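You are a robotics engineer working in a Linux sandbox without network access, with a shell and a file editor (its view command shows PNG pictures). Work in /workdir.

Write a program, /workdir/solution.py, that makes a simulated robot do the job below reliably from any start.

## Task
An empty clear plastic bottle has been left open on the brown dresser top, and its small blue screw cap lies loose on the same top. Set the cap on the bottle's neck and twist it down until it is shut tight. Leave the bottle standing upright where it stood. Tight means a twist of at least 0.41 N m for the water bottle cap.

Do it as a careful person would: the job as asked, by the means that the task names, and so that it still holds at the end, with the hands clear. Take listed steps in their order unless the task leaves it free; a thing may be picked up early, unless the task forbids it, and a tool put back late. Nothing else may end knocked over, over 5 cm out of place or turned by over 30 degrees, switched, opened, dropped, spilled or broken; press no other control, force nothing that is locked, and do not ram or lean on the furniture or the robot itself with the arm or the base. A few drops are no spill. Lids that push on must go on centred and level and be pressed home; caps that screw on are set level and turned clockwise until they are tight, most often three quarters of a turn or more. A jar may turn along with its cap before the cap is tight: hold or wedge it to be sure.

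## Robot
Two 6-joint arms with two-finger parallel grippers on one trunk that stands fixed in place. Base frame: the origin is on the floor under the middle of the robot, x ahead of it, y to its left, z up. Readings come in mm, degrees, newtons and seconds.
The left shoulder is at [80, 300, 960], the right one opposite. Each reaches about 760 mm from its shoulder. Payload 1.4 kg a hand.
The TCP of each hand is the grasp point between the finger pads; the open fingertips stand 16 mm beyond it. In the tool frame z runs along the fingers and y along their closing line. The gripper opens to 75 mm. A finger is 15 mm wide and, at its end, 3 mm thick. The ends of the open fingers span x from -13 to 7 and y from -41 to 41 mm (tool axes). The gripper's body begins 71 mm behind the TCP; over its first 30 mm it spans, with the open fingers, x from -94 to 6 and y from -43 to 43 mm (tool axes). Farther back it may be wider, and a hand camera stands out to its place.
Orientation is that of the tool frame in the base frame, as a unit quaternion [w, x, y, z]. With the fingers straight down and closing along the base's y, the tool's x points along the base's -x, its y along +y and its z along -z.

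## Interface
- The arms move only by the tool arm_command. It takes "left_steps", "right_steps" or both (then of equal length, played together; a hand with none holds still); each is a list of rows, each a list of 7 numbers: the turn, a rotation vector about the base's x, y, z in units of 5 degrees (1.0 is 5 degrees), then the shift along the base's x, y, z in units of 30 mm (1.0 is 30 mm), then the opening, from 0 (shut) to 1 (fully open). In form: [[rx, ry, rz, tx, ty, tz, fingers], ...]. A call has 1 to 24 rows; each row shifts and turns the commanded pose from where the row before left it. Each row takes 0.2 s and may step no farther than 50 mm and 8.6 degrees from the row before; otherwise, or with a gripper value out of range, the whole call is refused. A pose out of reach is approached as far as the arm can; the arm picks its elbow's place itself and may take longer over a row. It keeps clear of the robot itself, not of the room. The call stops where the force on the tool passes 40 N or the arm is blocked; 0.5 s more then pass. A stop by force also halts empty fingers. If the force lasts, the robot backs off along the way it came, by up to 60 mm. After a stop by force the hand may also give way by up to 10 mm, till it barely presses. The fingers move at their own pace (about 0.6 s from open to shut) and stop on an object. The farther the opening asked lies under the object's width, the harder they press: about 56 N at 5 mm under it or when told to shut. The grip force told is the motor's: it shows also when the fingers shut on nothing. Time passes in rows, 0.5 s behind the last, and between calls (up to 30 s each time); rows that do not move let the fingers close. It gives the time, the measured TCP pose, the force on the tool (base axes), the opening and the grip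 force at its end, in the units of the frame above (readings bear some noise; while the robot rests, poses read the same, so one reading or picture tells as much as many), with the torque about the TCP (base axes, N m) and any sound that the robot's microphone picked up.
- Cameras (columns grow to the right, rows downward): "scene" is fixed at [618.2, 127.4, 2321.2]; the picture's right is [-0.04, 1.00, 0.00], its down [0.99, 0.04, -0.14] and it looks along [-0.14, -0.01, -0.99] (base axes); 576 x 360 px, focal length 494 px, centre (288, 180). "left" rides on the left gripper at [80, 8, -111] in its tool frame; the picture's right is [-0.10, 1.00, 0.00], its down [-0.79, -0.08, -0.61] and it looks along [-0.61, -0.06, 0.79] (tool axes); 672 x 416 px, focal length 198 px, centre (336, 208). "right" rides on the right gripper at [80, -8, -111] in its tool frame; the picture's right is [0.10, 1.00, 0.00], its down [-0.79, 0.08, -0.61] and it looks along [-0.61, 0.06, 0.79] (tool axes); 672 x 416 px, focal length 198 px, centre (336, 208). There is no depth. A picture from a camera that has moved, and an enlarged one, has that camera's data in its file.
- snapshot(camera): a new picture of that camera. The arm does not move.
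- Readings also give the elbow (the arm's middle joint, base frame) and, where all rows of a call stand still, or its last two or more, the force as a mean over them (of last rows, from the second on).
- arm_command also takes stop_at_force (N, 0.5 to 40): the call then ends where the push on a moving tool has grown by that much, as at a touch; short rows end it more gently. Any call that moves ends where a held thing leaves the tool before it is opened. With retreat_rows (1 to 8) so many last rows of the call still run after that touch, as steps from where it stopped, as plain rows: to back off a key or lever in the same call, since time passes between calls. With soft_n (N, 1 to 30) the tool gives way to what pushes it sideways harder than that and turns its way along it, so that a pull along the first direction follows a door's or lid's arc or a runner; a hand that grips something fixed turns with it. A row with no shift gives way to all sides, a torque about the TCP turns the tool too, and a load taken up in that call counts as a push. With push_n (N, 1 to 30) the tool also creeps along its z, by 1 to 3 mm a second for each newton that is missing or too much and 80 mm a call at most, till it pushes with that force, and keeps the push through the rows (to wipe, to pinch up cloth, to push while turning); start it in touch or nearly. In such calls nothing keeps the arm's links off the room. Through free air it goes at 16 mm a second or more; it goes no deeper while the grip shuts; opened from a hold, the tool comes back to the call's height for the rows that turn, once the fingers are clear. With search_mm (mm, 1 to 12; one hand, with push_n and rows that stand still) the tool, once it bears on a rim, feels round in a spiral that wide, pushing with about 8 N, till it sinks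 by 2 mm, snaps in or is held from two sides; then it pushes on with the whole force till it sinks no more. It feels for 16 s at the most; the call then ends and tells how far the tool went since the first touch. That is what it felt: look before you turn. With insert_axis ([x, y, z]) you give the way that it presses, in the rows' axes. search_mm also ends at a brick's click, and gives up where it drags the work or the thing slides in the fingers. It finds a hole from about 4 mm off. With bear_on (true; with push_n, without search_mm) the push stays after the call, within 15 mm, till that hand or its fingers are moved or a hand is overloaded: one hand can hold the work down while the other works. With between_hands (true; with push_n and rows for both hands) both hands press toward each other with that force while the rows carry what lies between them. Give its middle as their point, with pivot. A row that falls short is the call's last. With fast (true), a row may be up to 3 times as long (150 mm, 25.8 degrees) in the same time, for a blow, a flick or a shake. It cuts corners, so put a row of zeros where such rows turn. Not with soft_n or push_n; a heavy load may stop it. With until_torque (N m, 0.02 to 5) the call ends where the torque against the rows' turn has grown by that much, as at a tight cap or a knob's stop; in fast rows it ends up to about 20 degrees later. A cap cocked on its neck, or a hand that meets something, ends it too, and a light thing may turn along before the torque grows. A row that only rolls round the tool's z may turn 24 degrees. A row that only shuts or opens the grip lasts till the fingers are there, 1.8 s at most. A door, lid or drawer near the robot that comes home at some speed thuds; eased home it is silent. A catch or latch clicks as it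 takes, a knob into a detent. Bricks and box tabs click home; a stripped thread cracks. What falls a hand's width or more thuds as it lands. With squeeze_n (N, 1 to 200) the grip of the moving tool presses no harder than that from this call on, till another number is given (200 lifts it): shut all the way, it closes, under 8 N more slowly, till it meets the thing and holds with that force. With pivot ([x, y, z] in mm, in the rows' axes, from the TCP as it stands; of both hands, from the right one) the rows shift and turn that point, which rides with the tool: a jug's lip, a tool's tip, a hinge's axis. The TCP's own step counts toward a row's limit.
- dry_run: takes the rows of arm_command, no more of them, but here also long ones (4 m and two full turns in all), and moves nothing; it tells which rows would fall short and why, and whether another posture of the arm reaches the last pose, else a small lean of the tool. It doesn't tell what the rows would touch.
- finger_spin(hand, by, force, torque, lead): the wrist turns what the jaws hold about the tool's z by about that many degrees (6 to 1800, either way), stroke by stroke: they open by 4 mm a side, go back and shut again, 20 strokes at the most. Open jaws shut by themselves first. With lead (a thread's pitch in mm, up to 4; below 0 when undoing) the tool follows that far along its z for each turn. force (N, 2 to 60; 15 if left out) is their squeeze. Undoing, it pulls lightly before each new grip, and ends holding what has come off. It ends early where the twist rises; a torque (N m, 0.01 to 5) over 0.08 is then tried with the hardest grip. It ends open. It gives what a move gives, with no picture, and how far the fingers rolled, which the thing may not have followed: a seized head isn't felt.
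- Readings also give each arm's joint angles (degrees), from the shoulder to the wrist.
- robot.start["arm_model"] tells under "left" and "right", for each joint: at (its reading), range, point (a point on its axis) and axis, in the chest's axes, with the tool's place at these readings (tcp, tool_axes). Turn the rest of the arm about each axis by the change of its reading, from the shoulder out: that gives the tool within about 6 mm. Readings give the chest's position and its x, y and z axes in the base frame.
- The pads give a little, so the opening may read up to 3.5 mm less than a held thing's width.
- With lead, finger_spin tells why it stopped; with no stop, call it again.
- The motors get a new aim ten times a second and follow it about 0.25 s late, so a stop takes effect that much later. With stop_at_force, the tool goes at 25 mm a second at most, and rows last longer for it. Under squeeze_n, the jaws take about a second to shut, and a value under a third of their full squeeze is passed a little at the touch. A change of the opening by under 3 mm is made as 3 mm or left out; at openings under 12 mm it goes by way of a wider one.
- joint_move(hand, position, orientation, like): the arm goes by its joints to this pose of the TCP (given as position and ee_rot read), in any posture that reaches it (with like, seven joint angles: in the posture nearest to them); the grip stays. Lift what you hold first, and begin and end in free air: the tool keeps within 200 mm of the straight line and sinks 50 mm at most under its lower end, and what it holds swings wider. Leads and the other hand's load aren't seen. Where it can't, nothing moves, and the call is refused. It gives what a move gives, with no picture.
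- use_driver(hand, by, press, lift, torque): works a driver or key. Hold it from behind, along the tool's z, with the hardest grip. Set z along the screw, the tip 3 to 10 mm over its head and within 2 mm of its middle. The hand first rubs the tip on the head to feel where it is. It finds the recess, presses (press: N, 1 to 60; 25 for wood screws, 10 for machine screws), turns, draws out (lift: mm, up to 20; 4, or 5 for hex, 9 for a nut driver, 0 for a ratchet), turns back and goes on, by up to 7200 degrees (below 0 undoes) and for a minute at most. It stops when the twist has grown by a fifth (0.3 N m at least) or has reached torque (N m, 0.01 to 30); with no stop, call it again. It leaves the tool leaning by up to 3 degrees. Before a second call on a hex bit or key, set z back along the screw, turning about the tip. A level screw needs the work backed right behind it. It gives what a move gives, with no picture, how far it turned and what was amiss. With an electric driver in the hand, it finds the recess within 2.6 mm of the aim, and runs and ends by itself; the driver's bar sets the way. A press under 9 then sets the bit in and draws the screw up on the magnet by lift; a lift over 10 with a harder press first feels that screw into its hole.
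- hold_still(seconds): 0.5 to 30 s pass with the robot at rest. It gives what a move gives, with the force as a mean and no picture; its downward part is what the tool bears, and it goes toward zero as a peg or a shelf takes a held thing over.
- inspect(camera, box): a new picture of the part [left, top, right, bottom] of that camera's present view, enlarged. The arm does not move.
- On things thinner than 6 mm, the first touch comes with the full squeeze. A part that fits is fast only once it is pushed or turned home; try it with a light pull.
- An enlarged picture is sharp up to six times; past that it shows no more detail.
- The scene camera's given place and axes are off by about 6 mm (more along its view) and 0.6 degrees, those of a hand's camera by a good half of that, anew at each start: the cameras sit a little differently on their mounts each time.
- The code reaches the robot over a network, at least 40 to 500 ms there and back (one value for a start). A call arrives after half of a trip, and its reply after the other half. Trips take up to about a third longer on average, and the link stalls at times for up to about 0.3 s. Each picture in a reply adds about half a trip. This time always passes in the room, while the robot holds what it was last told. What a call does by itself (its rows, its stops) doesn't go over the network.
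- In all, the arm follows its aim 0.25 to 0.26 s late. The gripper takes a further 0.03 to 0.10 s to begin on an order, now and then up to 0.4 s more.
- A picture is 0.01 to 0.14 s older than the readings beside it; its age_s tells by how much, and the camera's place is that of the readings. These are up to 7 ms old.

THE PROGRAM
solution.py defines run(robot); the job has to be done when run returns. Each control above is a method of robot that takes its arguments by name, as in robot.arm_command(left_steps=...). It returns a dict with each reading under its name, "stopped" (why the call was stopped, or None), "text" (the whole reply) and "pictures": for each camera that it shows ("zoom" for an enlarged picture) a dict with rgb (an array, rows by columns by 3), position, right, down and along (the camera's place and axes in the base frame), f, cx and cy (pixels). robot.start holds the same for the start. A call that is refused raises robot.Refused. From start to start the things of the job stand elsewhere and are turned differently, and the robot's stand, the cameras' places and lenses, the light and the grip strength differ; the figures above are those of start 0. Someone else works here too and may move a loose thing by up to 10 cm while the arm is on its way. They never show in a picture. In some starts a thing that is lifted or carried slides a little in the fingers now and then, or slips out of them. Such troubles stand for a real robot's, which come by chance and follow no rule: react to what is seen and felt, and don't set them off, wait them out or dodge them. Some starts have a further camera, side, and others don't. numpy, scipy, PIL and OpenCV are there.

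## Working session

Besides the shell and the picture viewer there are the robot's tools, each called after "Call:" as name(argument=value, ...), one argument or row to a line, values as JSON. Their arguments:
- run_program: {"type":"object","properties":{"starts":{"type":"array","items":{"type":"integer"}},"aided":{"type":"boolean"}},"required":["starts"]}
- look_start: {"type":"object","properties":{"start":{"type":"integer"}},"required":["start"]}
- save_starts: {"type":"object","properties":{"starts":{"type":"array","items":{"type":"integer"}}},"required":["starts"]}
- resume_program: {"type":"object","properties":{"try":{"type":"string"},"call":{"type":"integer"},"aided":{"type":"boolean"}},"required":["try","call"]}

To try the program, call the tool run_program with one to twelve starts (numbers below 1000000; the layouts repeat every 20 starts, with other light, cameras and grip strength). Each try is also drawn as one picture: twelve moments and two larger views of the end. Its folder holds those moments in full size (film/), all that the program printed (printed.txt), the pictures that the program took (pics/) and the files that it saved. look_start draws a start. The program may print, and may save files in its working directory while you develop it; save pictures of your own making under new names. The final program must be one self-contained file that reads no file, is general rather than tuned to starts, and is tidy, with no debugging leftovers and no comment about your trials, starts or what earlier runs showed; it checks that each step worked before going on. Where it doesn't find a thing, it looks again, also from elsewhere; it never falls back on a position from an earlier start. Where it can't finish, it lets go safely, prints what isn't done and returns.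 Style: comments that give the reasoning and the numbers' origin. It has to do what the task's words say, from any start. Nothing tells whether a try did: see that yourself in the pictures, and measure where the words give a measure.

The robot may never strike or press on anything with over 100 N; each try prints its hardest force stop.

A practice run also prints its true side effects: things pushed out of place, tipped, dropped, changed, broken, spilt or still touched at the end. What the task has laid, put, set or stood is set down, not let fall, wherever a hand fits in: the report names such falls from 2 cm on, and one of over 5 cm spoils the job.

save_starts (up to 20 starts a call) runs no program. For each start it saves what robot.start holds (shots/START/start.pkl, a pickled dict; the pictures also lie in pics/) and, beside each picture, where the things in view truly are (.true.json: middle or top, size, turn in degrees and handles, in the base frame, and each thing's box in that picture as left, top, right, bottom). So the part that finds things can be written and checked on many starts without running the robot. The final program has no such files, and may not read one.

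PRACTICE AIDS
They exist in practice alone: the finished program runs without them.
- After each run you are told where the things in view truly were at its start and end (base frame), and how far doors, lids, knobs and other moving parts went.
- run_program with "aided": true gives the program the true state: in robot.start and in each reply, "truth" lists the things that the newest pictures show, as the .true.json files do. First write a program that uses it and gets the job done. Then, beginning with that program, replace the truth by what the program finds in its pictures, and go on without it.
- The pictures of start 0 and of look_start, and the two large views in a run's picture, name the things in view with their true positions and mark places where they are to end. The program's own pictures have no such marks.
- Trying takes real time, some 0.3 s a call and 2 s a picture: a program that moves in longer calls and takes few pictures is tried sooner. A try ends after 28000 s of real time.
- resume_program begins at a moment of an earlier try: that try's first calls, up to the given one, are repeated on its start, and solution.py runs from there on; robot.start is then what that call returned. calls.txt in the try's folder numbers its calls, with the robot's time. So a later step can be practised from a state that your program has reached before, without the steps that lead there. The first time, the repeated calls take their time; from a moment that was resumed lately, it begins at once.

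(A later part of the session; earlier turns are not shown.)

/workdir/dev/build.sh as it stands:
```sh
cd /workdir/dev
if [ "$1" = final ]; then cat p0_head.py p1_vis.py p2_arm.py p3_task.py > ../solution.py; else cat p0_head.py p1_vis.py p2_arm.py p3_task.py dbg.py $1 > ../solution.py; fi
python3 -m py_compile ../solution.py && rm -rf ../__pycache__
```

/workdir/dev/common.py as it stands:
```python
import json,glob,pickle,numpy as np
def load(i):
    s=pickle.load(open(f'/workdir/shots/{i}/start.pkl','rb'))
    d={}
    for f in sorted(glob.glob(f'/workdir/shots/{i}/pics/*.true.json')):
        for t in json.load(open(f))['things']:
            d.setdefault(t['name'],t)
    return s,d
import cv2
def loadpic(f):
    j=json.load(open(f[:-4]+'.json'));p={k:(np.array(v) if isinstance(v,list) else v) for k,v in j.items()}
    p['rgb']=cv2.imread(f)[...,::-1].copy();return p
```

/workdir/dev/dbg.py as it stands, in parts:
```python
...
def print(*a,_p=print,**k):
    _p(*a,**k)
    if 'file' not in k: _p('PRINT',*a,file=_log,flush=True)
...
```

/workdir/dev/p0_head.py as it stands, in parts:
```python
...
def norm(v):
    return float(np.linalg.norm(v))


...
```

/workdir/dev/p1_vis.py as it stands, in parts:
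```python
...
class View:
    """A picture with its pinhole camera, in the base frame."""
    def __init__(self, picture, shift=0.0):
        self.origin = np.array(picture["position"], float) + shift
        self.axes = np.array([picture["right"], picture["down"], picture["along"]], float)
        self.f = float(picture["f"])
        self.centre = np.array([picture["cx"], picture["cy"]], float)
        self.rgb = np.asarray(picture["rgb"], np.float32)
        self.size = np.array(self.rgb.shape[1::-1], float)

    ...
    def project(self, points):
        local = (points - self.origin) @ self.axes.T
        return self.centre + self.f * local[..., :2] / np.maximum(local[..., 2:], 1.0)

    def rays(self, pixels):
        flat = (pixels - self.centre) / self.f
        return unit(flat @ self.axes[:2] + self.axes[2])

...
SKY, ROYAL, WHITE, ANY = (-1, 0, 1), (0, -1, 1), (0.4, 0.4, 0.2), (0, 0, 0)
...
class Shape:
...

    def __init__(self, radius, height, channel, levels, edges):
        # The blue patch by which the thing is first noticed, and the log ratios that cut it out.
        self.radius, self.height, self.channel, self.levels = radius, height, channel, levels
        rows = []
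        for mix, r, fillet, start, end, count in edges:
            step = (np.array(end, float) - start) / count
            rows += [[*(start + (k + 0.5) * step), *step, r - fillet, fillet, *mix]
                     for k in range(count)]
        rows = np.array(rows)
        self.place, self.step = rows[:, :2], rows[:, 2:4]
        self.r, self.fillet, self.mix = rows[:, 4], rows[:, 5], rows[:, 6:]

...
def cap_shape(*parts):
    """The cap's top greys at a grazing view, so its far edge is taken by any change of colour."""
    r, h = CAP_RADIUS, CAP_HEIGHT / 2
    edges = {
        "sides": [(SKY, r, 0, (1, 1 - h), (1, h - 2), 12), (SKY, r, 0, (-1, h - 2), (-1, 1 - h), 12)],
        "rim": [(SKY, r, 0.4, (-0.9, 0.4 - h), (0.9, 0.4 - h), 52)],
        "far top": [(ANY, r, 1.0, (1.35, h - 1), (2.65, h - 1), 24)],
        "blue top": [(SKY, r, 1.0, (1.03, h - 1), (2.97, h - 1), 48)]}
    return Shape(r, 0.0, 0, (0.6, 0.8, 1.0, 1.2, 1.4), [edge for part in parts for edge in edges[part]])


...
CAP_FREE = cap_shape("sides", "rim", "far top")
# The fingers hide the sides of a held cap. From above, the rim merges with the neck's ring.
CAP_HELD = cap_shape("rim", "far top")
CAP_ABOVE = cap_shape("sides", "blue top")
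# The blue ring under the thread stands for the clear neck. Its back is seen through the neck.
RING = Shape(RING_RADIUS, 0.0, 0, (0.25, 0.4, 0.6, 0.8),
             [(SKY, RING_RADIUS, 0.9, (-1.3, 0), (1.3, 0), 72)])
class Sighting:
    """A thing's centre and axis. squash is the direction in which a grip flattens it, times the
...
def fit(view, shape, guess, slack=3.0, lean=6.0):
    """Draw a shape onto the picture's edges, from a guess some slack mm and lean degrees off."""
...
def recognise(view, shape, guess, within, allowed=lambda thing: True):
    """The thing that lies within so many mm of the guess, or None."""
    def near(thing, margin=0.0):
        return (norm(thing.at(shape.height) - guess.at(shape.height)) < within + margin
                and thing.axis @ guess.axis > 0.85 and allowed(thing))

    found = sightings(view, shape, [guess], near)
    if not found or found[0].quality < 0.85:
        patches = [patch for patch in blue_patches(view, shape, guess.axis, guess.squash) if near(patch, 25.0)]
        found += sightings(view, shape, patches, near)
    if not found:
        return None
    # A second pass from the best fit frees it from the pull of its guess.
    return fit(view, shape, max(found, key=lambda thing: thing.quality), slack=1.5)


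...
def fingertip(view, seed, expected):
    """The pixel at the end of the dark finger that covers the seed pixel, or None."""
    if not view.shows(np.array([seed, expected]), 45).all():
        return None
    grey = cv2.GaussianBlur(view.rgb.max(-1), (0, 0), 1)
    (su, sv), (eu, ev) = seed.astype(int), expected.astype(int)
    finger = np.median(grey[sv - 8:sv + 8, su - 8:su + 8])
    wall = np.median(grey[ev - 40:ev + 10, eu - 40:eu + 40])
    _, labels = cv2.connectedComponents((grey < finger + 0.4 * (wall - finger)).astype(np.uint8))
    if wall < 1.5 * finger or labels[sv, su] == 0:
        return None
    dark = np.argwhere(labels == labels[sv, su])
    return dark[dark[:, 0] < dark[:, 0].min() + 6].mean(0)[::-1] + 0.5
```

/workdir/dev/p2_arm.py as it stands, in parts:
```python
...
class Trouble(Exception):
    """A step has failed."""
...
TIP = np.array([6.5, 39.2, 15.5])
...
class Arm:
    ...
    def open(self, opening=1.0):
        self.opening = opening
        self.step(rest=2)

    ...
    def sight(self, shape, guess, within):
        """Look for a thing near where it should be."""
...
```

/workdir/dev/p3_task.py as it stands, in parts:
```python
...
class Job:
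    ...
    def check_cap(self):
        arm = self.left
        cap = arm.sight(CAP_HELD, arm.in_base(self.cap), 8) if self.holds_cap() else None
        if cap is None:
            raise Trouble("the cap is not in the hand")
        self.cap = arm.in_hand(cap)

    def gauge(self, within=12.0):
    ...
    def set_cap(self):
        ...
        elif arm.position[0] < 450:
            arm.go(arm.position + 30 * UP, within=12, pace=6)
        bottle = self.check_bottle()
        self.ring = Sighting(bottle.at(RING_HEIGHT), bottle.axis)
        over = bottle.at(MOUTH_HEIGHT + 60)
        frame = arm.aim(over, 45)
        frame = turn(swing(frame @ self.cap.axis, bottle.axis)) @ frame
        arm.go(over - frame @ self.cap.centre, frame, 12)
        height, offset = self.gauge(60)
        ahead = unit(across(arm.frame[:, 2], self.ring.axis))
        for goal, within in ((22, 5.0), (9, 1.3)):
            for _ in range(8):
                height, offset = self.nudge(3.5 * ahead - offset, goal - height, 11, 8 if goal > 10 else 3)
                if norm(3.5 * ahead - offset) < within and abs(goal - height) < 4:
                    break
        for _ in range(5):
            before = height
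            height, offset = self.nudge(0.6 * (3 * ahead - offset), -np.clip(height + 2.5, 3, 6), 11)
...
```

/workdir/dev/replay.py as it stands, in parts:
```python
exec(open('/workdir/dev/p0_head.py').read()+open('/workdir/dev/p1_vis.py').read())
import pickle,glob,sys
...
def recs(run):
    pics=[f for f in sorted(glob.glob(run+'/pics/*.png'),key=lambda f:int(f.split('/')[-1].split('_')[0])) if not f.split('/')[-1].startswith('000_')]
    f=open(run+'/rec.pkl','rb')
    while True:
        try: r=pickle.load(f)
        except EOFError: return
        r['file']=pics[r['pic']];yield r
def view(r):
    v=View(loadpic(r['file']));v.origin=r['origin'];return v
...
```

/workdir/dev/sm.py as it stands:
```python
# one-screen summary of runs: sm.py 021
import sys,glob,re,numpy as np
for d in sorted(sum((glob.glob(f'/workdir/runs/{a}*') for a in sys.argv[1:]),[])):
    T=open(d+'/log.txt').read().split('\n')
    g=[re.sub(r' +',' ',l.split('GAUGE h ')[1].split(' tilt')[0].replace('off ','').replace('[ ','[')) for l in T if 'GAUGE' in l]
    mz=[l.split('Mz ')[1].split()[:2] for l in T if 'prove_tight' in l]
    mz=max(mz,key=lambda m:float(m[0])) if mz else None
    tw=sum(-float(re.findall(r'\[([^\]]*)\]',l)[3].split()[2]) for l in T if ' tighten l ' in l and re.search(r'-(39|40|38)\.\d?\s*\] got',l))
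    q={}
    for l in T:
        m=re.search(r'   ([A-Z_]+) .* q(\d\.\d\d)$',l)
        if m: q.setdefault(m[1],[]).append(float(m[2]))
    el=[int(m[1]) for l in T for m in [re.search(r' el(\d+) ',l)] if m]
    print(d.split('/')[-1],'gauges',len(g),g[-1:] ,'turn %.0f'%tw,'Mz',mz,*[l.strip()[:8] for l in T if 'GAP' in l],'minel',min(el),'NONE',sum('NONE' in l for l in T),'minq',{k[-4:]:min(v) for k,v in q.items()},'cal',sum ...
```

```bash
cd /workdir/dev && python3 - <<'E'
s=open('p1_vis.py').read()
s=s.replace('''    def __init__(self, radius, height, channel, levels, edges):
''','''    def __init__(self, radius, height, channel, levels, edges):
        # The shape for the last pass of a fit; it may add edges that mislead from farther off.
        self.finer = self
''')
s=s.replace('''        "rim": [(SKY''','''        "low sides": [(SKY, r, 0, (1, 0.7 - h), (1, 3 - h), 10), (SKY, r, 0, (-1, 3 - h), (-1, 0.7 - h), 10)],
        "rim": [(SKY''')
s=s.replace('''# The fingers hide the sides of a held cap. From above, the rim merges with the neck's ring.
CAP_HELD = cap_shape("rim", "far top")
''','''# The fingers hide all but the lowest 3 mm of a held cap's sides. Its top is seen nearly edge on,
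# where the near edge passes for the far one, so that edge only refines the fit.
CAP_HELD = cap_shape("low sides", "rim")
CAP_HELD.finer = cap_shape("low sides", "rim", "far top")
# From above, the rim merges with the neck's ring.
''')
s=s.replace("return fit(view, shape, max(found","return fit(view, shape.finer, max(found")
open('p1_vis.py','w').write(s)
s=open('p3_task.py').read()
s=s.replace('''        height, offset = self.gauge(60)
''','''        self.ring = arm.sight(RING, self.ring, 45)
        if self.ring is None:
            raise Trouble("the neck is not in view")
        self.check_cap()
        height, offset = self.gauge()
''')
open('p3_task.py','w').write(s)
E
sh build.sh; python3 - <<'E'
import os;os.chdir('/workdir/dev')
import sys;sys.path.insert(0,'.')
from replay import *
# held cap from perturbed guesses
rng=np.random.default_rng(0)
for run in sorted(glob.glob('/workdir/runs/021*')):
    C=[x for x in recs(run) if x['shape']=='CAP_HELD' and x['got']][:5]
    for x in C:
        v=view(x);g=Sighting(*x['got'][:3]);ref=recognise(v,CAP_HELD,g,25);e=[]
        for i in range(6):
            gg=Sighting(ref.centre+rng.normal(0,2.5,3),ref.axis+rng.normal(0,.07,3));s=recognise(v,CAP_HELD,gg,12)
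            e.append(-1 if s is None else norm(s.centre-ref.centre))
        print(run[14:],x['call'],'%.1f q%.2f'%(norm(ref.centre-v.origin),ref.quality),np.round(e,1))
E
```

```text
021_start10 45 136.6 q0.98 [0. 0. 0. 0. 0. 0.]
021_start10 48 136.5 q0.95 [0. 0. 0. 0. 0. 0.]
021_start10 51 137.5 q0.99 [0. 0. 0. 0. 0. 0.]
021_start10 53 137.3 q0.97 [0. 0. 0. 0. 0. 0.]
021_start10 55 137.3 q0.99 [0. 0. 0. 0. 0. 0.]
021_start11 50 143.8 q0.99 [0. 0. 0. 0. 0. 0.]
021_start11 53 143.8 q1.00 [0. 0. 0. 0. 0. 0.]
021_start11 57 143.8 q0.97 [0. 0. 0. 0. 0. 0.]
021_start11 59 144.4 q0.99 [0. 0. 0. 0. 0. 0.]
021_start11 61 143.7 q0.81 [0. 0. 0. 0. 0. 0.]
021_start13 44 142.4 q0.90 [0. 0. 0. 0. 0. 0.]
021_start13 47 143.0 q0.89 [0. 0. 0. 0. 0. 0.]
021_start13 50 143.0 q1.00 [0. 0. 0. 0. 0. 0.]
021_start13 52 143.5 q0.93 [0. 0. 0. 0. 0. 0.]
021_start13 54 143.6 q0.96 [0. 0. 0. 0. 0. 0.]
021_start14 47 147.2 q0.92 [ 0.  0. -1.  0.  0.  0.]
021_start14 49 147.3 q0.99 [0. 0. 0. 0. 0. 0.]
021_start14 53 145.6 q0.83 [0. 0. 0. 0. 0. 0.]
021_start14 55 147.7 q0.94 [0. 0. 0. 0. 0. 0.]
021_start14 57 147.5 q0.92 [0. 0. 0. 0. 0. 0.]
021_start19 41 150.0 q0.89 [0. 0. 0. 0. 0. 0.]
021_start19 44 150.5 q0.95 [0. 0. 0. 0. 0. 0.]
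021_start19 47 150.2 q1.00 [0. 0. 0. 0. 0. 0.]
021_start19 49 151.4 q0.90 [0. 0. 0. 0. 0. 0.]
021_start19 51 152.4 q0.97 [0. 0. 0. 0. 0. 0.]
```

Call:
run_program(
  starts=[14,2,3,4,5,7],
  aided=true,
)

```text
start 14: the program ran to its end; ended at 196 s after 153 calls; force stops 0; side effects: none; picture: runs/022_start14/film.png
truly, at the start (base frame, mm): water bottle middle [735.0, 8.0, 1033.0], turned -110.0 degrees; water bottle cap middle [670.0, 220.0, 930.0], turned -180.0 degrees; walnut middle [691.0, -379.0, 938.0], turned 110.0 degrees; walnut middle [711.0, -338.0, 939.0], turned 123.0 degrees; walnut middle [708.0, -409.0, 942.0], turned 42.0 degrees; nut bowl middle [740.0, -372.0, 940.0], turned -180.0 degrees; walnut middle [749.0, -338.0, 941.0], turned -21.0 degrees; dresser top drawer middle [713.0, 170.0, 785.0], slid to 0.0 (shut 0.0, open 300.0); walnut middle [747.0, -376.0, 941.0], turned 25.0 degrees; walnut middle [759.0, -407.0, 939.0], turned 60.0 degrees; walnut middle [781.0, -356.0, 942.0], turned -129.0 degrees; sideboard left door middle [570.0, -248.0, 515.0], turned to 0.0 degrees (shut 0.0, open 95.0)
truly, at the end (base frame, mm): water bottle middle [737.0, 9.0, 1034.0], turned -110.0 degrees; water bottle cap middle [736.0, 9.0, 1141.0], turned -124.0 degrees; mulberries tin lid middle [929.0, 8.0, 1025.0], turned to -0.0 degrees (shut 0.0, open 115.0); nougat tin lid middle [929.0, -102.0, 1025.0], turned to -0.0 degrees (shut 0.0, open 115.0); mulberries tin middle [930.0, 8.0, 972.0], turned -90.0 degrees; nougat tin middle [930.0, -102.0, 972.0], turned -90.0 degrees; walnut middle [711.0, -338.0, 939.0], turned 123.0 degrees; raisins tin lid middle [929.0, 118.0, 1025.0], turned to -0.0 degrees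 (shut 0.0, open 115.0); walnut middle [749.0, -338.0, 941.0], turned -21.0 degrees; rock sugar tin lid middle [929.0, -212.0, 1025.0], turned to -0.0 degrees (shut 0.0, open 115.0); raisins tin middle [930.0, 118.0, 972.0], turned -90.0 degrees; rock sugar tin middle [930.0, -212.0, 972.0], turned -90.0 degrees; walnut middle [691.0, -379.0, 938.0], turned 110.0 degrees; walnut middle [781.0, -356.0, 942.0], turned -129.0 degrees; dresser top drawer middle [713.0, 170.0, 785.0], slid to 0.0 (shut 0.0, open 300.0); nut bowl middle [740.0, -372.0, 940.0], turned -180.0 degrees
truly, parts that move: dresser top drawer slides from 0 (shut) to 300 (open) mm: 0 at the start, 0 to 0 on the way, 0 at the end; sideboard left door turns from 0 (shut) to 95 (open) degrees: 0 at the start, 0 to 0 on the way, 0 at the end; store light switch turns from -7 (shut) to 7 (open) degrees: 7 at the start, 7 to 7 on the way, 7 at the end; mulberries tin lid turns from 0 (shut) to 115 (open) degrees: -0 at the start, -0 to -0 on the way, -0 at the end; nougat tin lid turns from 0 (shut) to 115 (open) degrees: -0 at the start, -0 to -0 on the way, -0 at the end; raisins tin lid turns from 0 (shut) to 115 (open) degrees: -0 at the start, -0 to -0 on the way, -0 at the end; rock sugar tin lid turns from 0 (shut) to 115 (open) degrees: -0 at the start, -0 to -0 on the way, -0 at the end; pistachios tin lid turns from 0 (shut) to 115 (open) degrees: -0 at the start, -0 to -0 on the way, -0 at the end
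Done: the cap is tight and the bottle stands where it stood.

start 2: the program ran to its end; ended at 151 s after 140 calls; force stops 0; side effects: none; picture: runs/022_start2/film.png
truly, at the start (base frame, mm): water bottle middle [626.0, -61.0, 1033.0], turned -161.0 degrees; water bottle cap middle [620.0, 220.0, 930.0], turned -180.0 degrees; walnut middle [641.0, -379.0, 938.0], turned 110.0 degrees; walnut middle [658.0, -409.0, 942.0], turned 42.0 degrees; nut bowl middle [690.0, -372.0, 940.0], turned -180.0 degrees; dresser top drawer middle [663.0, 170.0, 785.0], slid to 0.0 (shut 0.0, open 300.0); walnut middle [697.0, -376.0, 941.0], turned 25.0 degrees; walnut middle [709.0, -407.0, 939.0], turned 60.0 degrees; sideboard left door middle [520.0, -248.0, 515.0], turned to 0.0 degrees (shut 0.0, open 95.0); dresser third drawer middle [663.0, 170.0, 592.0], slid to 0.0 (shut 0.0, open 300.0)
truly, at the end (base frame, mm): water bottle middle [632.0, -57.0, 1034.0], turned -172.0 degrees; water bottle cap middle [632.0, -57.0, 1141.0], turned -127.0 degrees; walnut middle [661.0, -338.0, 939.0], turned 123.0 degrees; walnut middle [699.0, -338.0, 941.0], turned -21.0 degrees; walnut middle [641.0, -379.0, 938.0], turned 110.0 degrees; nut bowl middle [690.0, -372.0, 940.0], turned -180.0 degrees; walnut middle [697.0, -376.0, 941.0], turned 25.0 degrees; walnut middle [731.0, -356.0, 942.0], turned -129.0 degrees; nougat tin lid middle [879.0, -102.0, 1025.0], turned to -0.0 degrees (shut 0.0, open 115.0); walnut middle [658.0, -409.0, 942.0], turned 42.0 degrees; store light switch middle [570.0, 586.0, 1250.0], turned to 7.0 degrees (shut -7.0, open 7.0); rock sugar tin lid middle [879.0, -212.0, 1025.0], turned to -0.0 degrees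 (shut 0.0, open 115.0); mulberries tin lid middle [879.0, 8.0, 1025.0], turned to -0.0 degrees (shut 0.0, open 115.0); nougat tin middle [880.0, -102.0, 972.0], turned -90.0 degrees; walnut middle [709.0, -407.0, 939.0], turned 60.0 degrees; rock sugar tin middle [880.0, -212.0, 972.0], turned -90.0 degrees
truly, parts that move: dresser top drawer slides from 0 (shut) to 300 (open) mm: 0 at the start, 0 to 0 on the way, 0 at the end; sideboard left door turns from 0 (shut) to 95 (open) degrees: 0 at the start, 0 to 0 on the way, 0 at the end; dresser third drawer slides from 0 (shut) to 300 (open) mm: 0 at the start, 0 to 0 on the way, 0 at the end; store light switch turns from -7 (shut) to 7 (open) degrees: 7 at the start, 7 to 7 on the way, 7 at the end; nougat tin lid turns from 0 (shut) to 115 (open) degrees: -0 at the start, -0 to -0 on the way, -0 at the end; rock sugar tin lid turns from 0 (shut) to 115 (open) degrees: -0 at the start, -0 to -0 on the way, -0 at the end; mulberries tin lid turns from 0 (shut) to 115 (open) degrees: -0 at the start, -0 to -0 on the way, -0 at the end; raisins tin lid turns from 0 (shut) to 115 (open) degrees: -0 at the start, -0 to -0 on the way, -0 at the end
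Done: the cap is tight and the bottle stands where it stood.

start 3: the program ran to its end; ended at 229 s after 146 calls; force stops 0; side effects: none; picture: runs/022_start3/film.png
truly, at the start (base frame, mm): water bottle middle [586.0, 52.0, 1033.0], turned -161.0 degrees; water bottle cap middle [620.0, 270.0, 930.0], turned -180.0 degrees; walnut middle [612.0, -217.0, 938.0], turned 110.0 degrees; walnut middle [629.0, -247.0, 942.0], turned 42.0 degrees; walnut middle [632.0, -176.0, 939.0], turned 123.0 degrees; nut bowl middle [661.0, -210.0, 940.0], turned -180.0 degrees; walnut middle [668.0, -214.0, 941.0], turned 25.0 degrees; dresser top drawer middle [663.0, 220.0, 785.0], slid to 0.0 (shut 0.0, open 300.0); walnut middle [670.0, -176.0, 941.0], turned -21.0 degrees; pomegranate middle [643.0, -472.0, 953.0], turned 114.0 degrees; pomegranate middle [697.0, -409.0, 957.0], turned -175.0 degrees; walnut middle [702.0, -194.0, 942.0], turned -129.0 degrees; pomegranate bowl middle [681.0, -480.0, 948.0], turned -180.0 degrees; pomegranate middle [667.0, -563.0, 963.0], turned -76.0 degrees; sideboard left door middle [520.0, -198.0, 515.0], turned to 0.0 degrees (shut 0.0, open 95.0); dresser third drawer middle [663.0, 220.0, 592.0], slid to 0.0 (shut 0.0, open 300.0)
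truly, at the end (base frame, mm): water bottle middle [590.0, 54.0, 1034.0], turned -163.0 degrees; water bottle cap middle [590.0, 54.0, 1141.0], turned -123.0 degrees; walnut middle [632.0, -176.0, 939.0], turned 123.0 degrees; walnut middle [612.0, -217.0, 938.0], turned 110.0 degrees; walnut middle [670.0, -176.0, 941.0], turned -21.0 degrees; nut bowl middle [661.0, -210.0, 940.0], turned -180.0 degrees; walnut middle [668.0, -214.0, 941.0], turned 25.0 degrees; walnut middle [629.0, -247.0, 942.0], turned 42.0 degrees; walnut middle [702.0, -194.0, 942.0], turned -129.0 degrees; walnut middle [680.0, -245.0, 939.0], turned 60.0 degrees; rock sugar tin lid middle [850.0, -50.0, 1025.0], turned to -0.0 degrees (shut 0.0, open 115.0); nougat tin lid middle [850.0, 60.0, 1025.0], turned to -0.0 degrees (shut 0.0, open 115.0); rock sugar tin middle [851.0, -50.0, 972.0], turned -90.0 degrees; nougat tin middle [851.0, 60.0, 972.0], turned -90.0 degrees; melon seeds tin lid middle [850.0, -160.0, 1025.0], turned to -0.0 degrees (shut 0.0, open 115.0); mulberries tin lid middle [850.0, 170.0, 1025.0], turned to -0.0 degrees (shut 0.0, open 115.0)
truly, parts that move: dresser top drawer slides from 0 (shut) to 300 (open) mm: 0 at the start, 0 to 0 on the way, 0 at the end; sideboard left door turns from 0 (shut) to 95 (open) degrees: 0 at the start, 0 to 0 on the way, 0 at the end; dresser third drawer slides from 0 (shut) to 300 (open) mm: 0 at the start, 0 to 0 on the way, 0 at the end; store light switch turns from -7 (shut) to 7 (open) degrees: 7 at the start, 7 to 7 on the way, 7 at the end; rock sugar tin lid turns from 0 (shut) to 115 (open) degrees: -0 at the start, -0 to -0 on the way, -0 at the end; nougat tin lid turns from 0 (shut) to 115 (open) degrees: -0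 at the start, -0 to -0 on the way, -0 at the end; melon seeds tin lid turns from 0 (shut) to 115 (open) degrees: -0 at the start, -0 to -0 on the way, -0 at the end; mulberries tin lid turns from 0 (shut) to 115 (open) degrees: -0 at the start, -0 to -0 on the way, -0 at the end
Done: the cap is tight and the bottle stands where it stood.

start 4: the program ran to its end; ended at 176 s after 148 calls; force stops 0; side effects: none; picture: runs/022_start4/film.png
truly, at the start (base frame, mm): water bottle middle [540.0, -6.0, 1033.0], turned 111.0 degrees; water bottle cap middle [620.0, 220.0, 930.0], turned -180.0 degrees; walnut middle [641.0, -387.0, 938.0], turned 110.0 degrees; walnut middle [661.0, -346.0, 939.0], turned 123.0 degrees; walnut middle [658.0, -417.0, 942.0], turned 42.0 degrees; nut bowl middle [690.0, -380.0, 940.0], turned -180.0 degrees; walnut middle [699.0, -346.0, 941.0], turned -21.0 degrees; dresser top drawer middle [663.0, 170.0, 785.0], slid to 0.0 (shut 0.0, open 300.0); walnut middle [697.0, -384.0, 941.0], turned 25.0 degrees; walnut middle [709.0, -415.0, 939.0], turned 60.0 degrees; walnut middle [731.0, -364.0, 942.0], turned -129.0 degrees; sideboard left door middle [520.0, -248.0, 515.0], turned to 0.0 degrees (shut 0.0, open 95.0); dresser third drawer middle [663.0, 170.0, 592.0], slid to 0.0 (shut 0.0, open 300.0); pomegranate middle [726.0, -579.0, 957.0], turned -175.0 degrees; pomegranate middle [672.0, -642.0, 953.0], turned 114.0 degrees
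truly, at the end (base frame, mm): water bottle middle [545.0, -6.0, 1034.0], turned 108.0 degrees; water bottle cap middle [546.0, -6.0, 1141.0], turned -119.0 degrees; store light switch middle [570.0, 586.0, 1250.0], turned to 7.0 degrees (shut -7.0, open 7.0); walnut middle [661.0, -346.0, 939.0], turned 123.0 degrees; walnut middle [641.0, -387.0, 938.0], turned 110.0 degrees; walnut middle [699.0, -346.0, 941.0], turned -21.0 degrees; nut bowl middle [690.0, -380.0, 940.0], turned -180.0 degrees; walnut middle [697.0, -384.0, 941.0], turned 25.0 degrees; walnut middle [658.0, -417.0, 942.0], turned 42.0 degrees; walnut middle [731.0, -364.0, 942.0], turned -129.0 degrees; nougat tin lid middle [879.0, -110.0, 1025.0], turned to -0.0 degrees (shut 0.0, open 115.0); mulberries tin lid middle [879.0, 0.0, 1025.0], turned to -0.0 degrees (shut 0.0, open 115.0); dresser top drawer middle [663.0, 170.0, 785.0], slid to 0.0 (shut 0.0, open 300.0)
truly, parts that move: dresser top drawer slides from 0 (shut) to 300 (open) mm: 0 at the start, 0 to 0 on the way, 0 at the end; sideboard left door turns from 0 (shut) to 95 (open) degrees: 0 at the start, 0 to 0 on the way, 0 at the end; dresser third drawer slides from 0 (shut) to 300 (open) mm: 0 at the start, 0 to 0 on the way, 0 at the end; store light switch turns from -7 (shut) to 7 (open) degrees: 7 at the start, 7 to 7 on the way, 7 at the end; mulberries tin lid turns from 0 (shut) to 115 (open) degrees: -0 at the start, -0 to -0 on the way, -0 at the end; nougat tin lid turns from 0 (shut) to 115 (open) degrees: -0 at the start, -0 to -0 on the way, -0 at the end; raisins tin lid turns from 0 (shut) to 115 (open) degrees: -0 at the start, -0 to -0 on the way, -0 at the end; rock sugar tin lid turns from 0 (shut) to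 115 (open) degrees: -0 at the start, -0 to -0 on the way, -0 at the end
Done: the cap is tight and the bottle stands where it stood.

start 5: the program ran to its end; ended at 163 s after 152 calls; force stops 0; side effects: none; picture: runs/022_start5/film.png
truly, at the start (base frame, mm): water bottle middle [606.0, 85.0, 1033.0], turned 163.0 degrees; water bottle cap middle [670.0, 270.0, 930.0], turned -180.0 degrees; walnut middle [711.0, -265.0, 939.0], turned 123.0 degrees; dresser top drawer middle [713.0, 220.0, 785.0], slid to 0.0 (shut 0.0, open 300.0); nut bowl middle [740.0, -299.0, 940.0], turned -180.0 degrees; walnut middle [747.0, -303.0, 941.0], turned 25.0 degrees; walnut middle [749.0, -265.0, 941.0], turned -21.0 degrees; walnut middle [781.0, -283.0, 942.0], turned -129.0 degrees; sideboard left door middle [570.0, -198.0, 515.0], turned to 0.0 degrees (shut 0.0, open 95.0); pomegranate middle [722.0, -561.0, 953.0], turned 114.0 degrees; pomegranate middle [776.0, -498.0, 957.0], turned -175.0 degrees; dresser third drawer middle [713.0, 220.0, 592.0], slid to 0.0 (shut 0.0, open 300.0)
truly, at the end (base frame, mm): water bottle middle [609.0, 87.0, 1034.0], turned 167.0 degrees; water bottle cap middle [610.0, 87.0, 1141.0], turned -115.0 degrees; walnut middle [711.0, -265.0, 939.0], turned 123.0 degrees; walnut middle [749.0, -265.0, 941.0], turned -21.0 degrees; walnut middle [691.0, -306.0, 938.0], turned 110.0 degrees; dresser top drawer middle [713.0, 220.0, 785.0], slid to 0.0 (shut 0.0, open 300.0); nougat tin lid middle [929.0, -29.0, 1025.0], turned to -0.0 degrees (shut 0.0, open 115.0); mulberries tin lid middle [929.0, 81.0, 1025.0], turned to -0.0 degrees (shut 0.0, open 115.0); nut bowl middle [740.0, -299.0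, 940.0], turned -180.0 degrees; walnut middle [747.0, -303.0, 941.0], turned 25.0 degrees; store light switch middle [620.0, 636.0, 1250.0], turned to 7.0 degrees (shut -7.0, open 7.0); walnut middle [781.0, -283.0, 942.0], turned -129.0 degrees; walnut middle [708.0, -336.0, 942.0], turned 42.0 degrees; nougat tin middle [930.0, -29.0, 972.0], turned -90.0 degrees; mulberries tin middle [930.0, 81.0, 972.0], turned -90.0 degrees
truly, parts that move: dresser top drawer slides from 0 (shut) to 300 (open) mm: 0 at the start, 0 to 0 on the way, 0 at the end; sideboard left door turns from 0 (shut) to 95 (open) degrees: 0 at the start, 0 to 0 on the way, 0 at the end; dresser third drawer slides from 0 (shut) to 300 (open) mm: 0 at the start, 0 to 0 on the way, 0 at the end; store light switch turns from -7 (shut) to 7 (open) degrees: 7 at the start, 7 to 7 on the way, 7 at the end; nougat tin lid turns from 0 (shut) to 115 (open) degrees: -0 at the start, -0 to -0 on the way, -0 at the end; mulberries tin lid turns from 0 (shut) to 115 (open) degrees: -0 at the start, -0 to -0 on the way, -0 at the end; raisins tin lid turns from 0 (shut) to 115 (open) degrees: -0 at the start, -0 to -0 on the way, -0 at the end; rock sugar tin lid turns from 0 (shut) to 115 (open) degrees: -0 at the start, -0 to -0 on the way, -0 at the end
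Done: the cap is tight and the bottle stands where it stood.

start 7: the program ran to its end; ended at 214 s after 141 calls; force stops 0; side effects: none; picture: runs/022_start7/film.png
truly, at the start (base frame, mm): water bottle middle [663.0, 62.0, 1033.0], turned 161.0 degrees; water bottle cap middle [620.0, 270.0, 930.0], turned -180.0 degrees; walnut middle [641.0, -263.0, 938.0], turned 110.0 degrees; walnut middle [658.0, -293.0, 942.0], turned 42.0 degrees; walnut middle [661.0, -222.0, 939.0], turned 123.0 degrees; dresser top drawer middle [663.0, 220.0, 785.0], slid to 0.0 (shut 0.0, open 300.0); nut bowl middle [690.0, -256.0, 940.0], turned -180.0 degrees; walnut middle [697.0, -260.0, 941.0], turned 25.0 degrees; walnut middle [699.0, -222.0, 941.0], turned -21.0 degrees; walnut middle [709.0, -291.0, 939.0], turned 60.0 degrees; walnut middle [731.0, -240.0, 942.0], turned -129.0 degrees; pomegranate middle [672.0, -518.0, 953.0], turned 114.0 degrees; pomegranate middle [726.0, -455.0, 957.0], turned -175.0 degrees; pomegranate bowl middle [710.0, -526.0, 948.0], turned -180.0 degrees; sideboard left door middle [520.0, -198.0, 515.0], turned to 0.0 degrees (shut 0.0, open 95.0); dresser third drawer middle [663.0, 220.0, 592.0], slid to 0.0 (shut 0.0, open 300.0)
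truly, at the end (base frame, mm): water bottle middle [668.0, 64.0, 1034.0], turned 165.0 degrees; water bottle cap middle [668.0, 65.0, 1141.0], turned -118.0 degrees; walnut middle [661.0, -222.0, 939.0], turned 123.0 degrees; walnut middle [699.0, -222.0, 941.0], turned -21.0 degrees; walnut middle [641.0, -263.0, 938.0], turned 110.0 degrees; nut bowl middle [690.0, -256.0, 940.0], turned -180.0 degrees; walnut middle [697.0, -260.0, 941.0], turned 25.0 degrees; walnut middle [731.0, -240.0, 942.0], turned -129.0 degrees; nougat tin lid middle [879.0, 14.0, 1025.0], turned to -0.0 degrees (shut 0.0, open 115.0); walnut middle [658.0, -293.0, 942.0], turned 42.0 degrees; rock sugar tin lid middle [879.0, -96.0, 1025.0], turned to -0.0 degrees (shut 0.0, open 115.0); nougat tin middle [880.0, 14.0, 972.0], turned -90.0 degrees; mulberries tin lid middle [879.0, 124.0, 1025.0], turned to -0.0 degrees (shut 0.0, open 115.0); walnut middle [709.0, -291.0, 939.0], turned 60.0 degrees; rock sugar tin middle [880.0, -96.0, 972.0], turned -90.0 degrees; mulberries tin middle [880.0, 124.0, 972.0], turned -90.0 degrees
truly, parts that move: dresser top drawer slides from 0 (shut) to 300 (open) mm: 0 at the start, 0 to 0 on the way, 0 at the end; sideboard left door turns from 0 (shut) to 95 (open) degrees: 0 at the start, 0 to 0 on the way, 0 at the end; dresser third drawer slides from 0 (shut) to 300 (open) mm: 0 at the start, 0 to 0 on the way, 0 at the end; store light switch turns from -7 (shut) to 7 (open) degrees: 7 at the start, 7 to 7 on the way, 7 at the end; nougat tin lid turns from 0 (shut) to 115 (open) degrees: -0 at the start, -0 to -0 on the way, -0 at the end; rock sugar tin lid turns from 0 (shut) to 115 (open) degrees: -0 at the start, -0 to -0 on the way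, -0 at the end; mulberries tin lid turns from 0 (shut) to 115 (open) degrees: -0 at the start, -0 to -0 on the way, -0 at the end; raisins tin lid turns from 0 (shut) to 115 (open) degrees: -0 at the start, -0 to -0 on the way, -0 at the end
Done: the cap is tight and the bottle stands where it stood.
```

```bash
cd /workdir/dev && python3 sm.py 022
```

```text
022_start14 gauges 12 ['-9.9 [-0.2 0.4]'] turn 263 Mz ['0.69', '-0.59'] GAP 4.10 minel 40 NONE 0 minq {'TTLE': 0.73, 'FREE': 0.93, 'HELD': 0.91, 'RING': 1.0, 'BOVE': 0.93} cal 2
022_start2 gauges 10 ['-9.7 [-0.6 0.5]'] turn 262 Mz ['0.71', '-0.57'] GAP 4.10 minel 54 NONE 0 minq {'TTLE': 0.76, 'FREE': 0.93, 'HELD': 0.88, 'RING': 0.97, 'BOVE': 0.9} cal 2
022_start3 gauges 10 ['-7.7 [0.3 -0.4]'] turn 264 Mz ['0.72', '-0.62'] GAP 4.00 minel 51 NONE 0 minq {'TTLE': 0.7, 'FREE': 0.87, 'HELD': 0.95, 'RING': 0.97, 'BOVE': 0.86} cal 4
022_start4 gauges 11 ['-9.7 [-0.4 0.5]'] turn 259 Mz ['0.76', '-0.64'] GAP 4.00 minel 51 NONE 0 minq {'TTLE': 0.74, 'FREE': 0.9, 'HELD': 0.92, 'RING': 0.99, 'BOVE': 0.89} cal 4
022_start5 gauges 11 ['-9.8 [-0.5 0.4]'] turn 257 Mz ['0.71', '-0.62'] GAP 4.00 minel 50 NONE 0 minq {'TTLE': 0.76, 'FREE': 0.9, 'HELD': 0.93, 'RING': 1.0, 'BOVE': 0.89} cal 6
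022_start7 gauges 12 ['-10.4 [-0.1 0.2]'] turn 261 Mz ['0.64', '-0.56'] GAP 4.10 minel 46 NONE 0 minq {'TTLE': 0.76, 'FREE': 0.95, 'HELD': 0.95, 'RING': 0.94, 'BOVE': 0.9} cal 3
```

View /workdir/runs/022_start14/film.png

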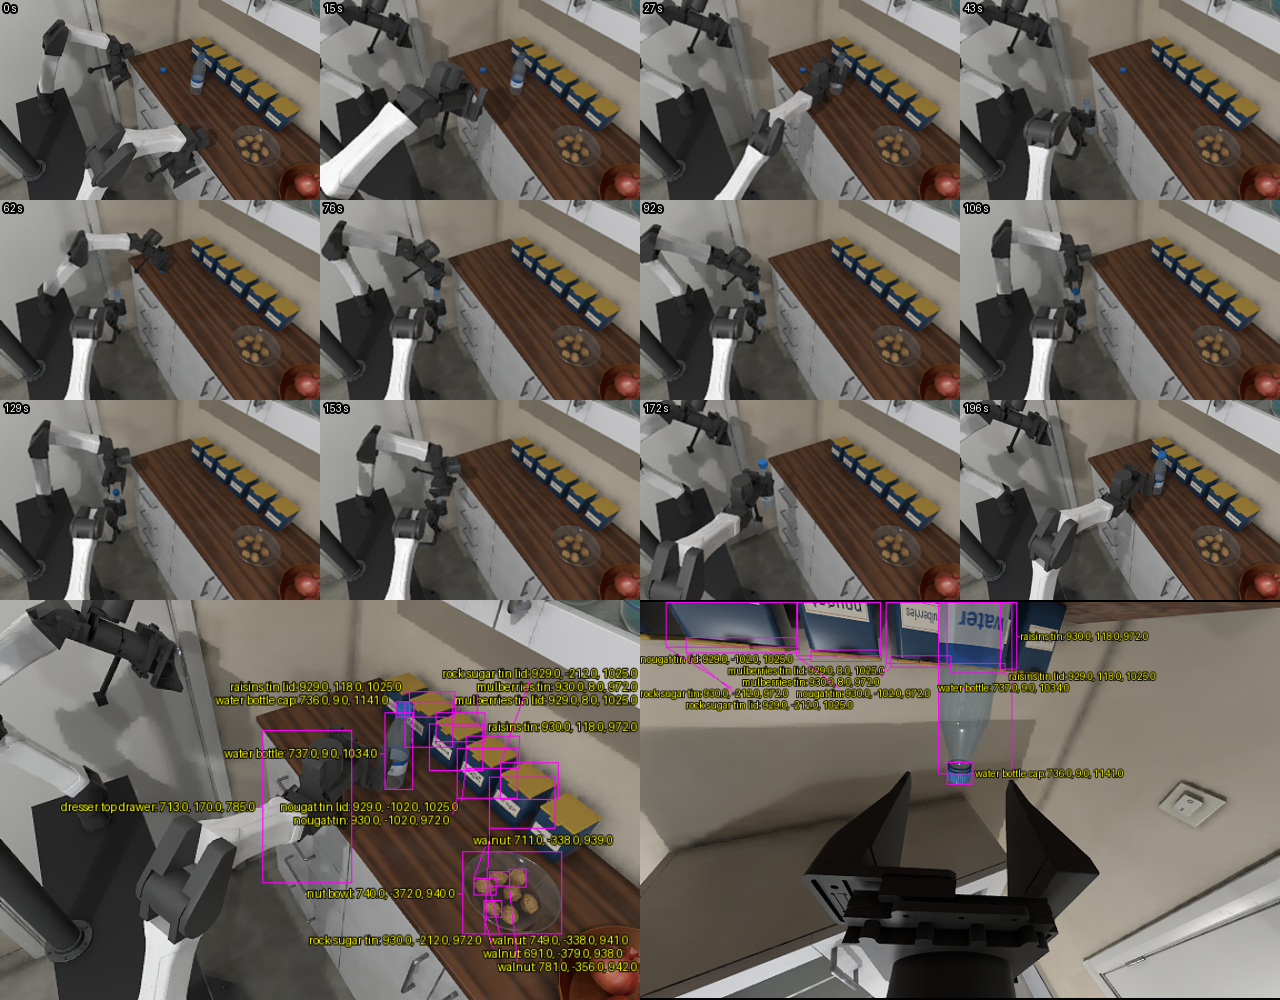

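```bash
cd /workdir/dev && grep -H CAL ../runs/022*/log.txt | sed 's/.*runs.//; s/.log.txt://'; ls ../runs/022_start5/pics | head; python3 - <<'E'
import cv2,glob,numpy as np
f=sorted(x for x in glob.glob('/workdir/runs/022_start5/pics/*.png') if '000_' not in x)[:6]
m=np.vstack([np.hstack([cv2.imread(x) for x in f[i:i+3]]) for i in (0,3)])
cv2.imwrite('m.png',cv2.resize(m,None,fx=.6,fy=.6,interpolation=cv2.INTER_AREA))
E
```

```text
022_start14   CAL left True [ 5.1 -2.1 -2.2]
022_start14   CAL right True [-3.   0.3  3.1]
022_start2   CAL left True [ 4.1 -0.4 -1.6]
022_start2   CAL right True [ 3.8  1.3 -4. ]
022_start3   CAL left True [-4.3 -0.2  5.7]
022_start3   CAL right False [0. 0. 0.]
022_start3   CAL right False [0. 0. 0.]
022_start3   CAL right False [0. 0. 0.]
022_start4   CAL left True [ 3.1  2.1 -1.5]
022_start4   CAL right False [0. 0. 0.]
022_start4   CAL right False [0. 0. 0.]
022_start4   CAL right False [0. 0. 0.]
022_start5   CAL left False [0. 0. 0.]
022_start5   CAL left False [0. 0. 0.]
022_start5   CAL left True [ 3.2  3.1 -3.2]
022_start5   CAL right False [0. 0. 0.]
022_start5   CAL right False [0. 0. 0.]
022_start5   CAL right False [0. 0. 0.]
022_start7   CAL left False [0. 0. 0.]
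022_start7   CAL left True [ 5.9  0.6 -7.4]
022_start7   CAL right True [ 2.8 -1.3 -3.5]
000_left.json
000_left.png
000_right.json
000_right.png
000_scene.json
000_scene.png
003_zoom.json
003_zoom.png
006_zoom.json
006_zoom.png
```

View /workdir/dev/m.png

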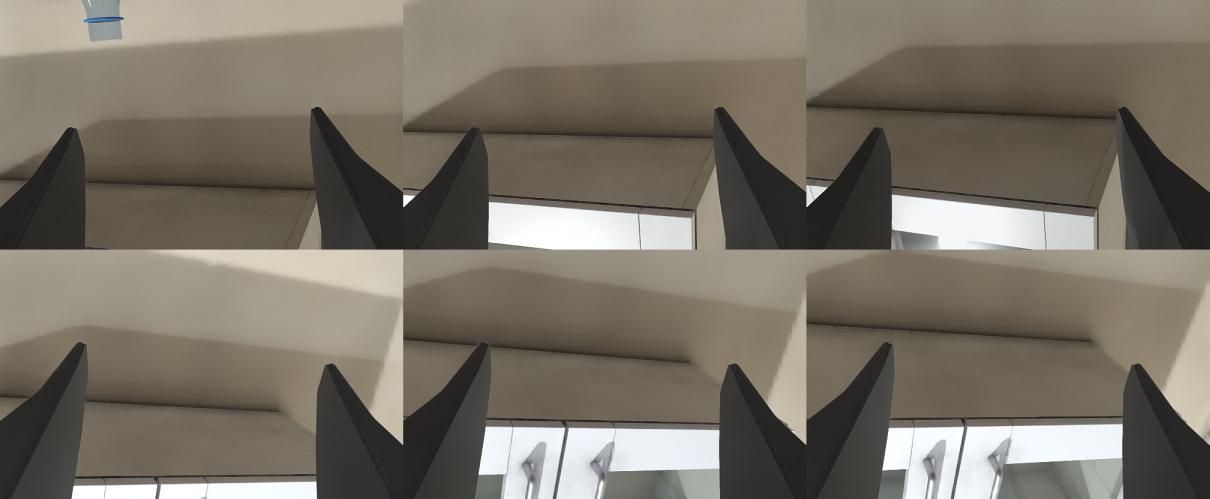

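```bash
cd /workdir/dev && cat common.py | head -30; cat > v9.py <<'E'
from replay import *
import json
exec(open('/workdir/dev/p2_arm.py').read())
def cal(view,pos,R,fingertip):
    base=lambda x,y,z:pos+R@[x,y,z]
    tips=[fingertip(view, view.project(base(0, 41 * side, -6)), view.project(base(*TIP * [1, side, 1]))) for side in (-1, 1)]
    if tips[0] is None or tips[1] is None: return tips,None,None
    first, second = view.rays(np.array(tips)) @ R
    span = np.array([0, 2 * TIP[1], 0])
    far, near = np.linalg.lstsq(np.stack([second, -first], 1), span, rcond=None)[0]
    middle = (view.origin - pos) @ R + (far * second + near * first) / 2
    return tips,TIP * [1, 0, 1] - middle,far * second - near * first - span
def items(run):
    T=open(run+'/log.txt').read().split('\n');names=[l.split()[1] for l in T if 'CAL' in l]
    f=sorted(x for x in glob.glob(run+'/pics/*.png') if '000_' not in x)
    for n,x in zip(names,f):
        v=View(loadpic(x));l=View(loadpic(run+f'/pics/000_{n}.png'))
        s=1 if n=='left' else -1
        # tool frame from the nominal mount
        A=np.array([[-0.10*s,1,0],[-0.79,-0.08*s,-0.61],[-0.61,-0.06*s,0.79]]);U,_,Vt=np.linalg.svd(A);A=U@Vt
        R=v.axes.T@A;pos=v.origin-R@[80,8*s,-111]
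        yield n,x,v,pos,R
if __name__=='__main__':
  for run in sorted(glob.glob('/workdir/runs/022*')):
    for n,x,v,pos,R in items(run):
        t,e,k=cal(v,pos,R,fingertip);print(run[14:],n,[None if a is None else a.round() for a in t],e,k)
E
python3 v9.py
```

```text
import json,glob,pickle,numpy as np
def load(i):
    s=pickle.load(open(f'/workdir/shots/{i}/start.pkl','rb'))
    d={}
    for f in sorted(glob.glob(f'/workdir/shots/{i}/pics/*.true.json')):
        for t in json.load(open(f))['things']:
            d.setdefault(t['name'],t)
    return s,d
import cv2
def loadpic(f):
    j=json.load(open(f[:-4]+'.json'));p={k:(np.array(v) if isinstance(v,list) else v) for k,v in j.items()}
    p['rgb']=cv2.imread(f)[...,::-1].copy();return p
022_start14 left [array([147., 224.]), array([559., 189.])] [ 5.12 -2.41 -1.99] [-0.06 -0.   -0.04]
022_start14 right [array([113., 166.]), array([548., 201.])] [-1.31  0.44  3.25] [ 0.45 -0.    0.26]
022_start2 left [array([137., 221.]), array([550., 185.])] [ 4.21 -0.4  -1.96] [ 0.2  -0.    0.12]
022_start2 right [array([121., 185.]), array([530., 219.])] [ 5.27  1.11 -2.74] [ 0.24 -0.    0.15]
022_start3 left [array([113., 205.]), array([559., 162.])] [-4.48 -0.08  5.47] [ 0.54 -0.    0.31]
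022_start3 right [array([118., 176.]), array([118., 176.])] [-73.51   8.   126.5 ] [  8.25 -74.91 -13.9 ]
022_start3 right [array([118., 176.]), array([118., 176.])] [ 153612.88   65021.26 -258875.83] [-15.83  -4.96 -10.64]
022_start3 right [array([118., 176.]), array([118., 176.])] [ 119811.51   50690.7  -201844.88] [-12.44  -2.92  -8.12]
022_start4 left [array([124., 219.]), array([539., 184.])] [ 3.22  2.02 -1.58] [-0.17 -0.   -0.1 ]
022_start4 right [array([112., 179.]), array([112., 180.])] [ 5649.02  2518.4  -9389.02] [ -1.61 -72.78 -20.17]
022_start4 right [array([112., 179.]), array([112., 179.])] [-85145.81 -37412.1  141829.56] [18.89 -6.25  9.69]
022_start4 right [array([408., 176.]), array([397., 178.])] [-2559.08   688.59  4597.63] [15.41 -4.36  9.23]
022_start5 left [array([528., 182.]), array([528., 182.])] [ 213637.74  -77156.01 -358873.04] [-26.07 -12.85 -12.76]
022_start5 left [array([528., 182.]), array([528., 182.])] [-153806.56   55469.82  258299.73] [-18.09  -5.76  -9.54]
022_start5 left [array([119., 216.]), array([528., 182.])] [ 3.6   3.32 -3.32] [-0.25 -0.   -0.15]
022_start5 right [array([134., 159.]), array([134., 158.])] [-2692.73 -1047.08  4699.37] [  2.74 -75.   -15.74]
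022_start5 right [array([134., 159.]), array([ 28., 135.])] [-364.55 -149.62  644.35] [-8.63 -1.32 -5.25]
022_start5 right [array([134., 159.]), array([134., 157.])] [ 203.38  119.84 -357.43] [  8.55 -75.35 -12.52]
022_start7 left [array([541., 181.]), array([541., 181.])] [-73.5   -7.99 126.5 ] [ -7.56 -75.48  12.77]
022_start7 left [array([140., 217.]), array([541., 181.])] [ 5.44  0.83 -6.56] [ 0.23 -0.    0.14]
022_start7 right [array([132., 181.]), array([543., 216.])] [ 3.84 -1.42 -2.54] [ 0.1  -0.    0.06]
```

```bash
cd /workdir/dev && python3 - <<'E'
s=open('p1_vis.py').read()
a=s.index('    _, labels = cv2.connectedComponents((grey')
s=s[:a]+'''    dark = (grey < finger + 0.4 * (wall - finger)).astype(np.uint8)
    # Dark lines in the background are thinner than the tip, which is some 14 px wide.
    _, labels = cv2.connectedComponents(cv2.morphologyEx(dark, cv2.MORPH_OPEN, np.ones((6, 3), np.uint8)))
    if wall < 1.5 * finger or labels[sv, su] == 0:
        return None
    own = np.argwhere(labels == labels[sv, su])
    return own[own[:, 0] < own[:, 0].min() + 6].mean(0)[::-1] + 0.5
'''
s=s.replace('np.ones((6, 3)','np.ones((7, 3)')
open('p1_vis.py','w').write(s)
E
python3 v9.py
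```

```text
022_start14 left [array([147., 224.]), array([559., 189.])] [ 5.12 -2.41 -1.99] [-0.06 -0.   -0.04]
022_start14 right [array([113., 166.]), array([548., 201.])] [-1.31  0.44  3.25] [ 0.45 -0.    0.26]
022_start2 left [array([137., 221.]), array([550., 185.])] [ 4.21 -0.4  -1.96] [ 0.2  -0.    0.12]
022_start2 right [array([121., 186.]), array([530., 219.])] [ 5.33  1.1  -2.72] [ 0.35 -0.    0.22]
022_start3 left [array([113., 205.]), array([559., 162.])] [-4.48 -0.08  5.47] [ 0.54 -0.    0.31]
022_start3 right [array([118., 176.]), array([118., 176.])] [-73.51   8.   126.5 ] [  8.25 -74.91 -13.9 ]
022_start3 right [array([118., 176.]), array([118., 176.])] [ 153612.88   65021.26 -258875.83] [-15.83  -4.96 -10.64]
022_start3 right [array([118., 176.]), array([550., 207.])] [-0.63 -0.18  2.68] [ 0.91 -0.01  0.54]
022_start4 left [array([124., 219.]), array([539., 184.])] [ 3.22  2.02 -1.58] [-0.17 -0.   -0.1 ]
022_start4 right [array([112., 179.]), array([529., 216.])] [ 3.33  2.54 -1.26] [-0.13 -0.   -0.08]
022_start4 right [array([112., 179.]), array([528., 216.])] [ 3.39  2.55 -1.37] [-0.17 -0.   -0.1 ]
022_start4 right [array([408., 176.]), array([528., 215.])] [ 160.41  -94.8  -278.54] [-15.05  -3.83  -7.72]
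022_start5 left [array([528., 182.]), array([528., 182.])] [ 213637.74  -77156.01 -358873.04] [-26.07 -12.85 -12.76]
022_start5 left [array([119., 216.]), array([528., 182.])] [ 3.63  3.33 -3.38] [-0.29 -0.   -0.17]
022_start5 left [array([119., 216.]), array([529., 182.])] [ 3.51  3.26 -3.18] [-0.25 -0.   -0.15]
022_start5 right [array([134., 159.]), array([551., 194.])] [ 0.44 -1.4  -2.71] [ 0.25 -0.    0.14]
022_start5 right [array([134., 158.]), array([551., 194.])] [ 0.33 -1.34 -2.55] [ 0.25 -0.    0.14]
022_start5 right [array([134., 159.]), array([551., 194.])] [ 0.33 -1.32 -2.52] [ 0.26 -0.    0.15]
022_start7 left [array([541., 181.]), array([541., 181.])] [-73.5   -7.99 126.5 ] [ -7.56 -75.48  12.77]
022_start7 left [array([140., 217.]), array([541., 181.])] [ 5.44  0.83 -6.56] [ 0.23 -0.    0.14]
022_start7 right [array([132., 181.]), array([543., 216.])] [ 3.84 -1.42 -2.54] [ 0.1  -0.    0.06]
```

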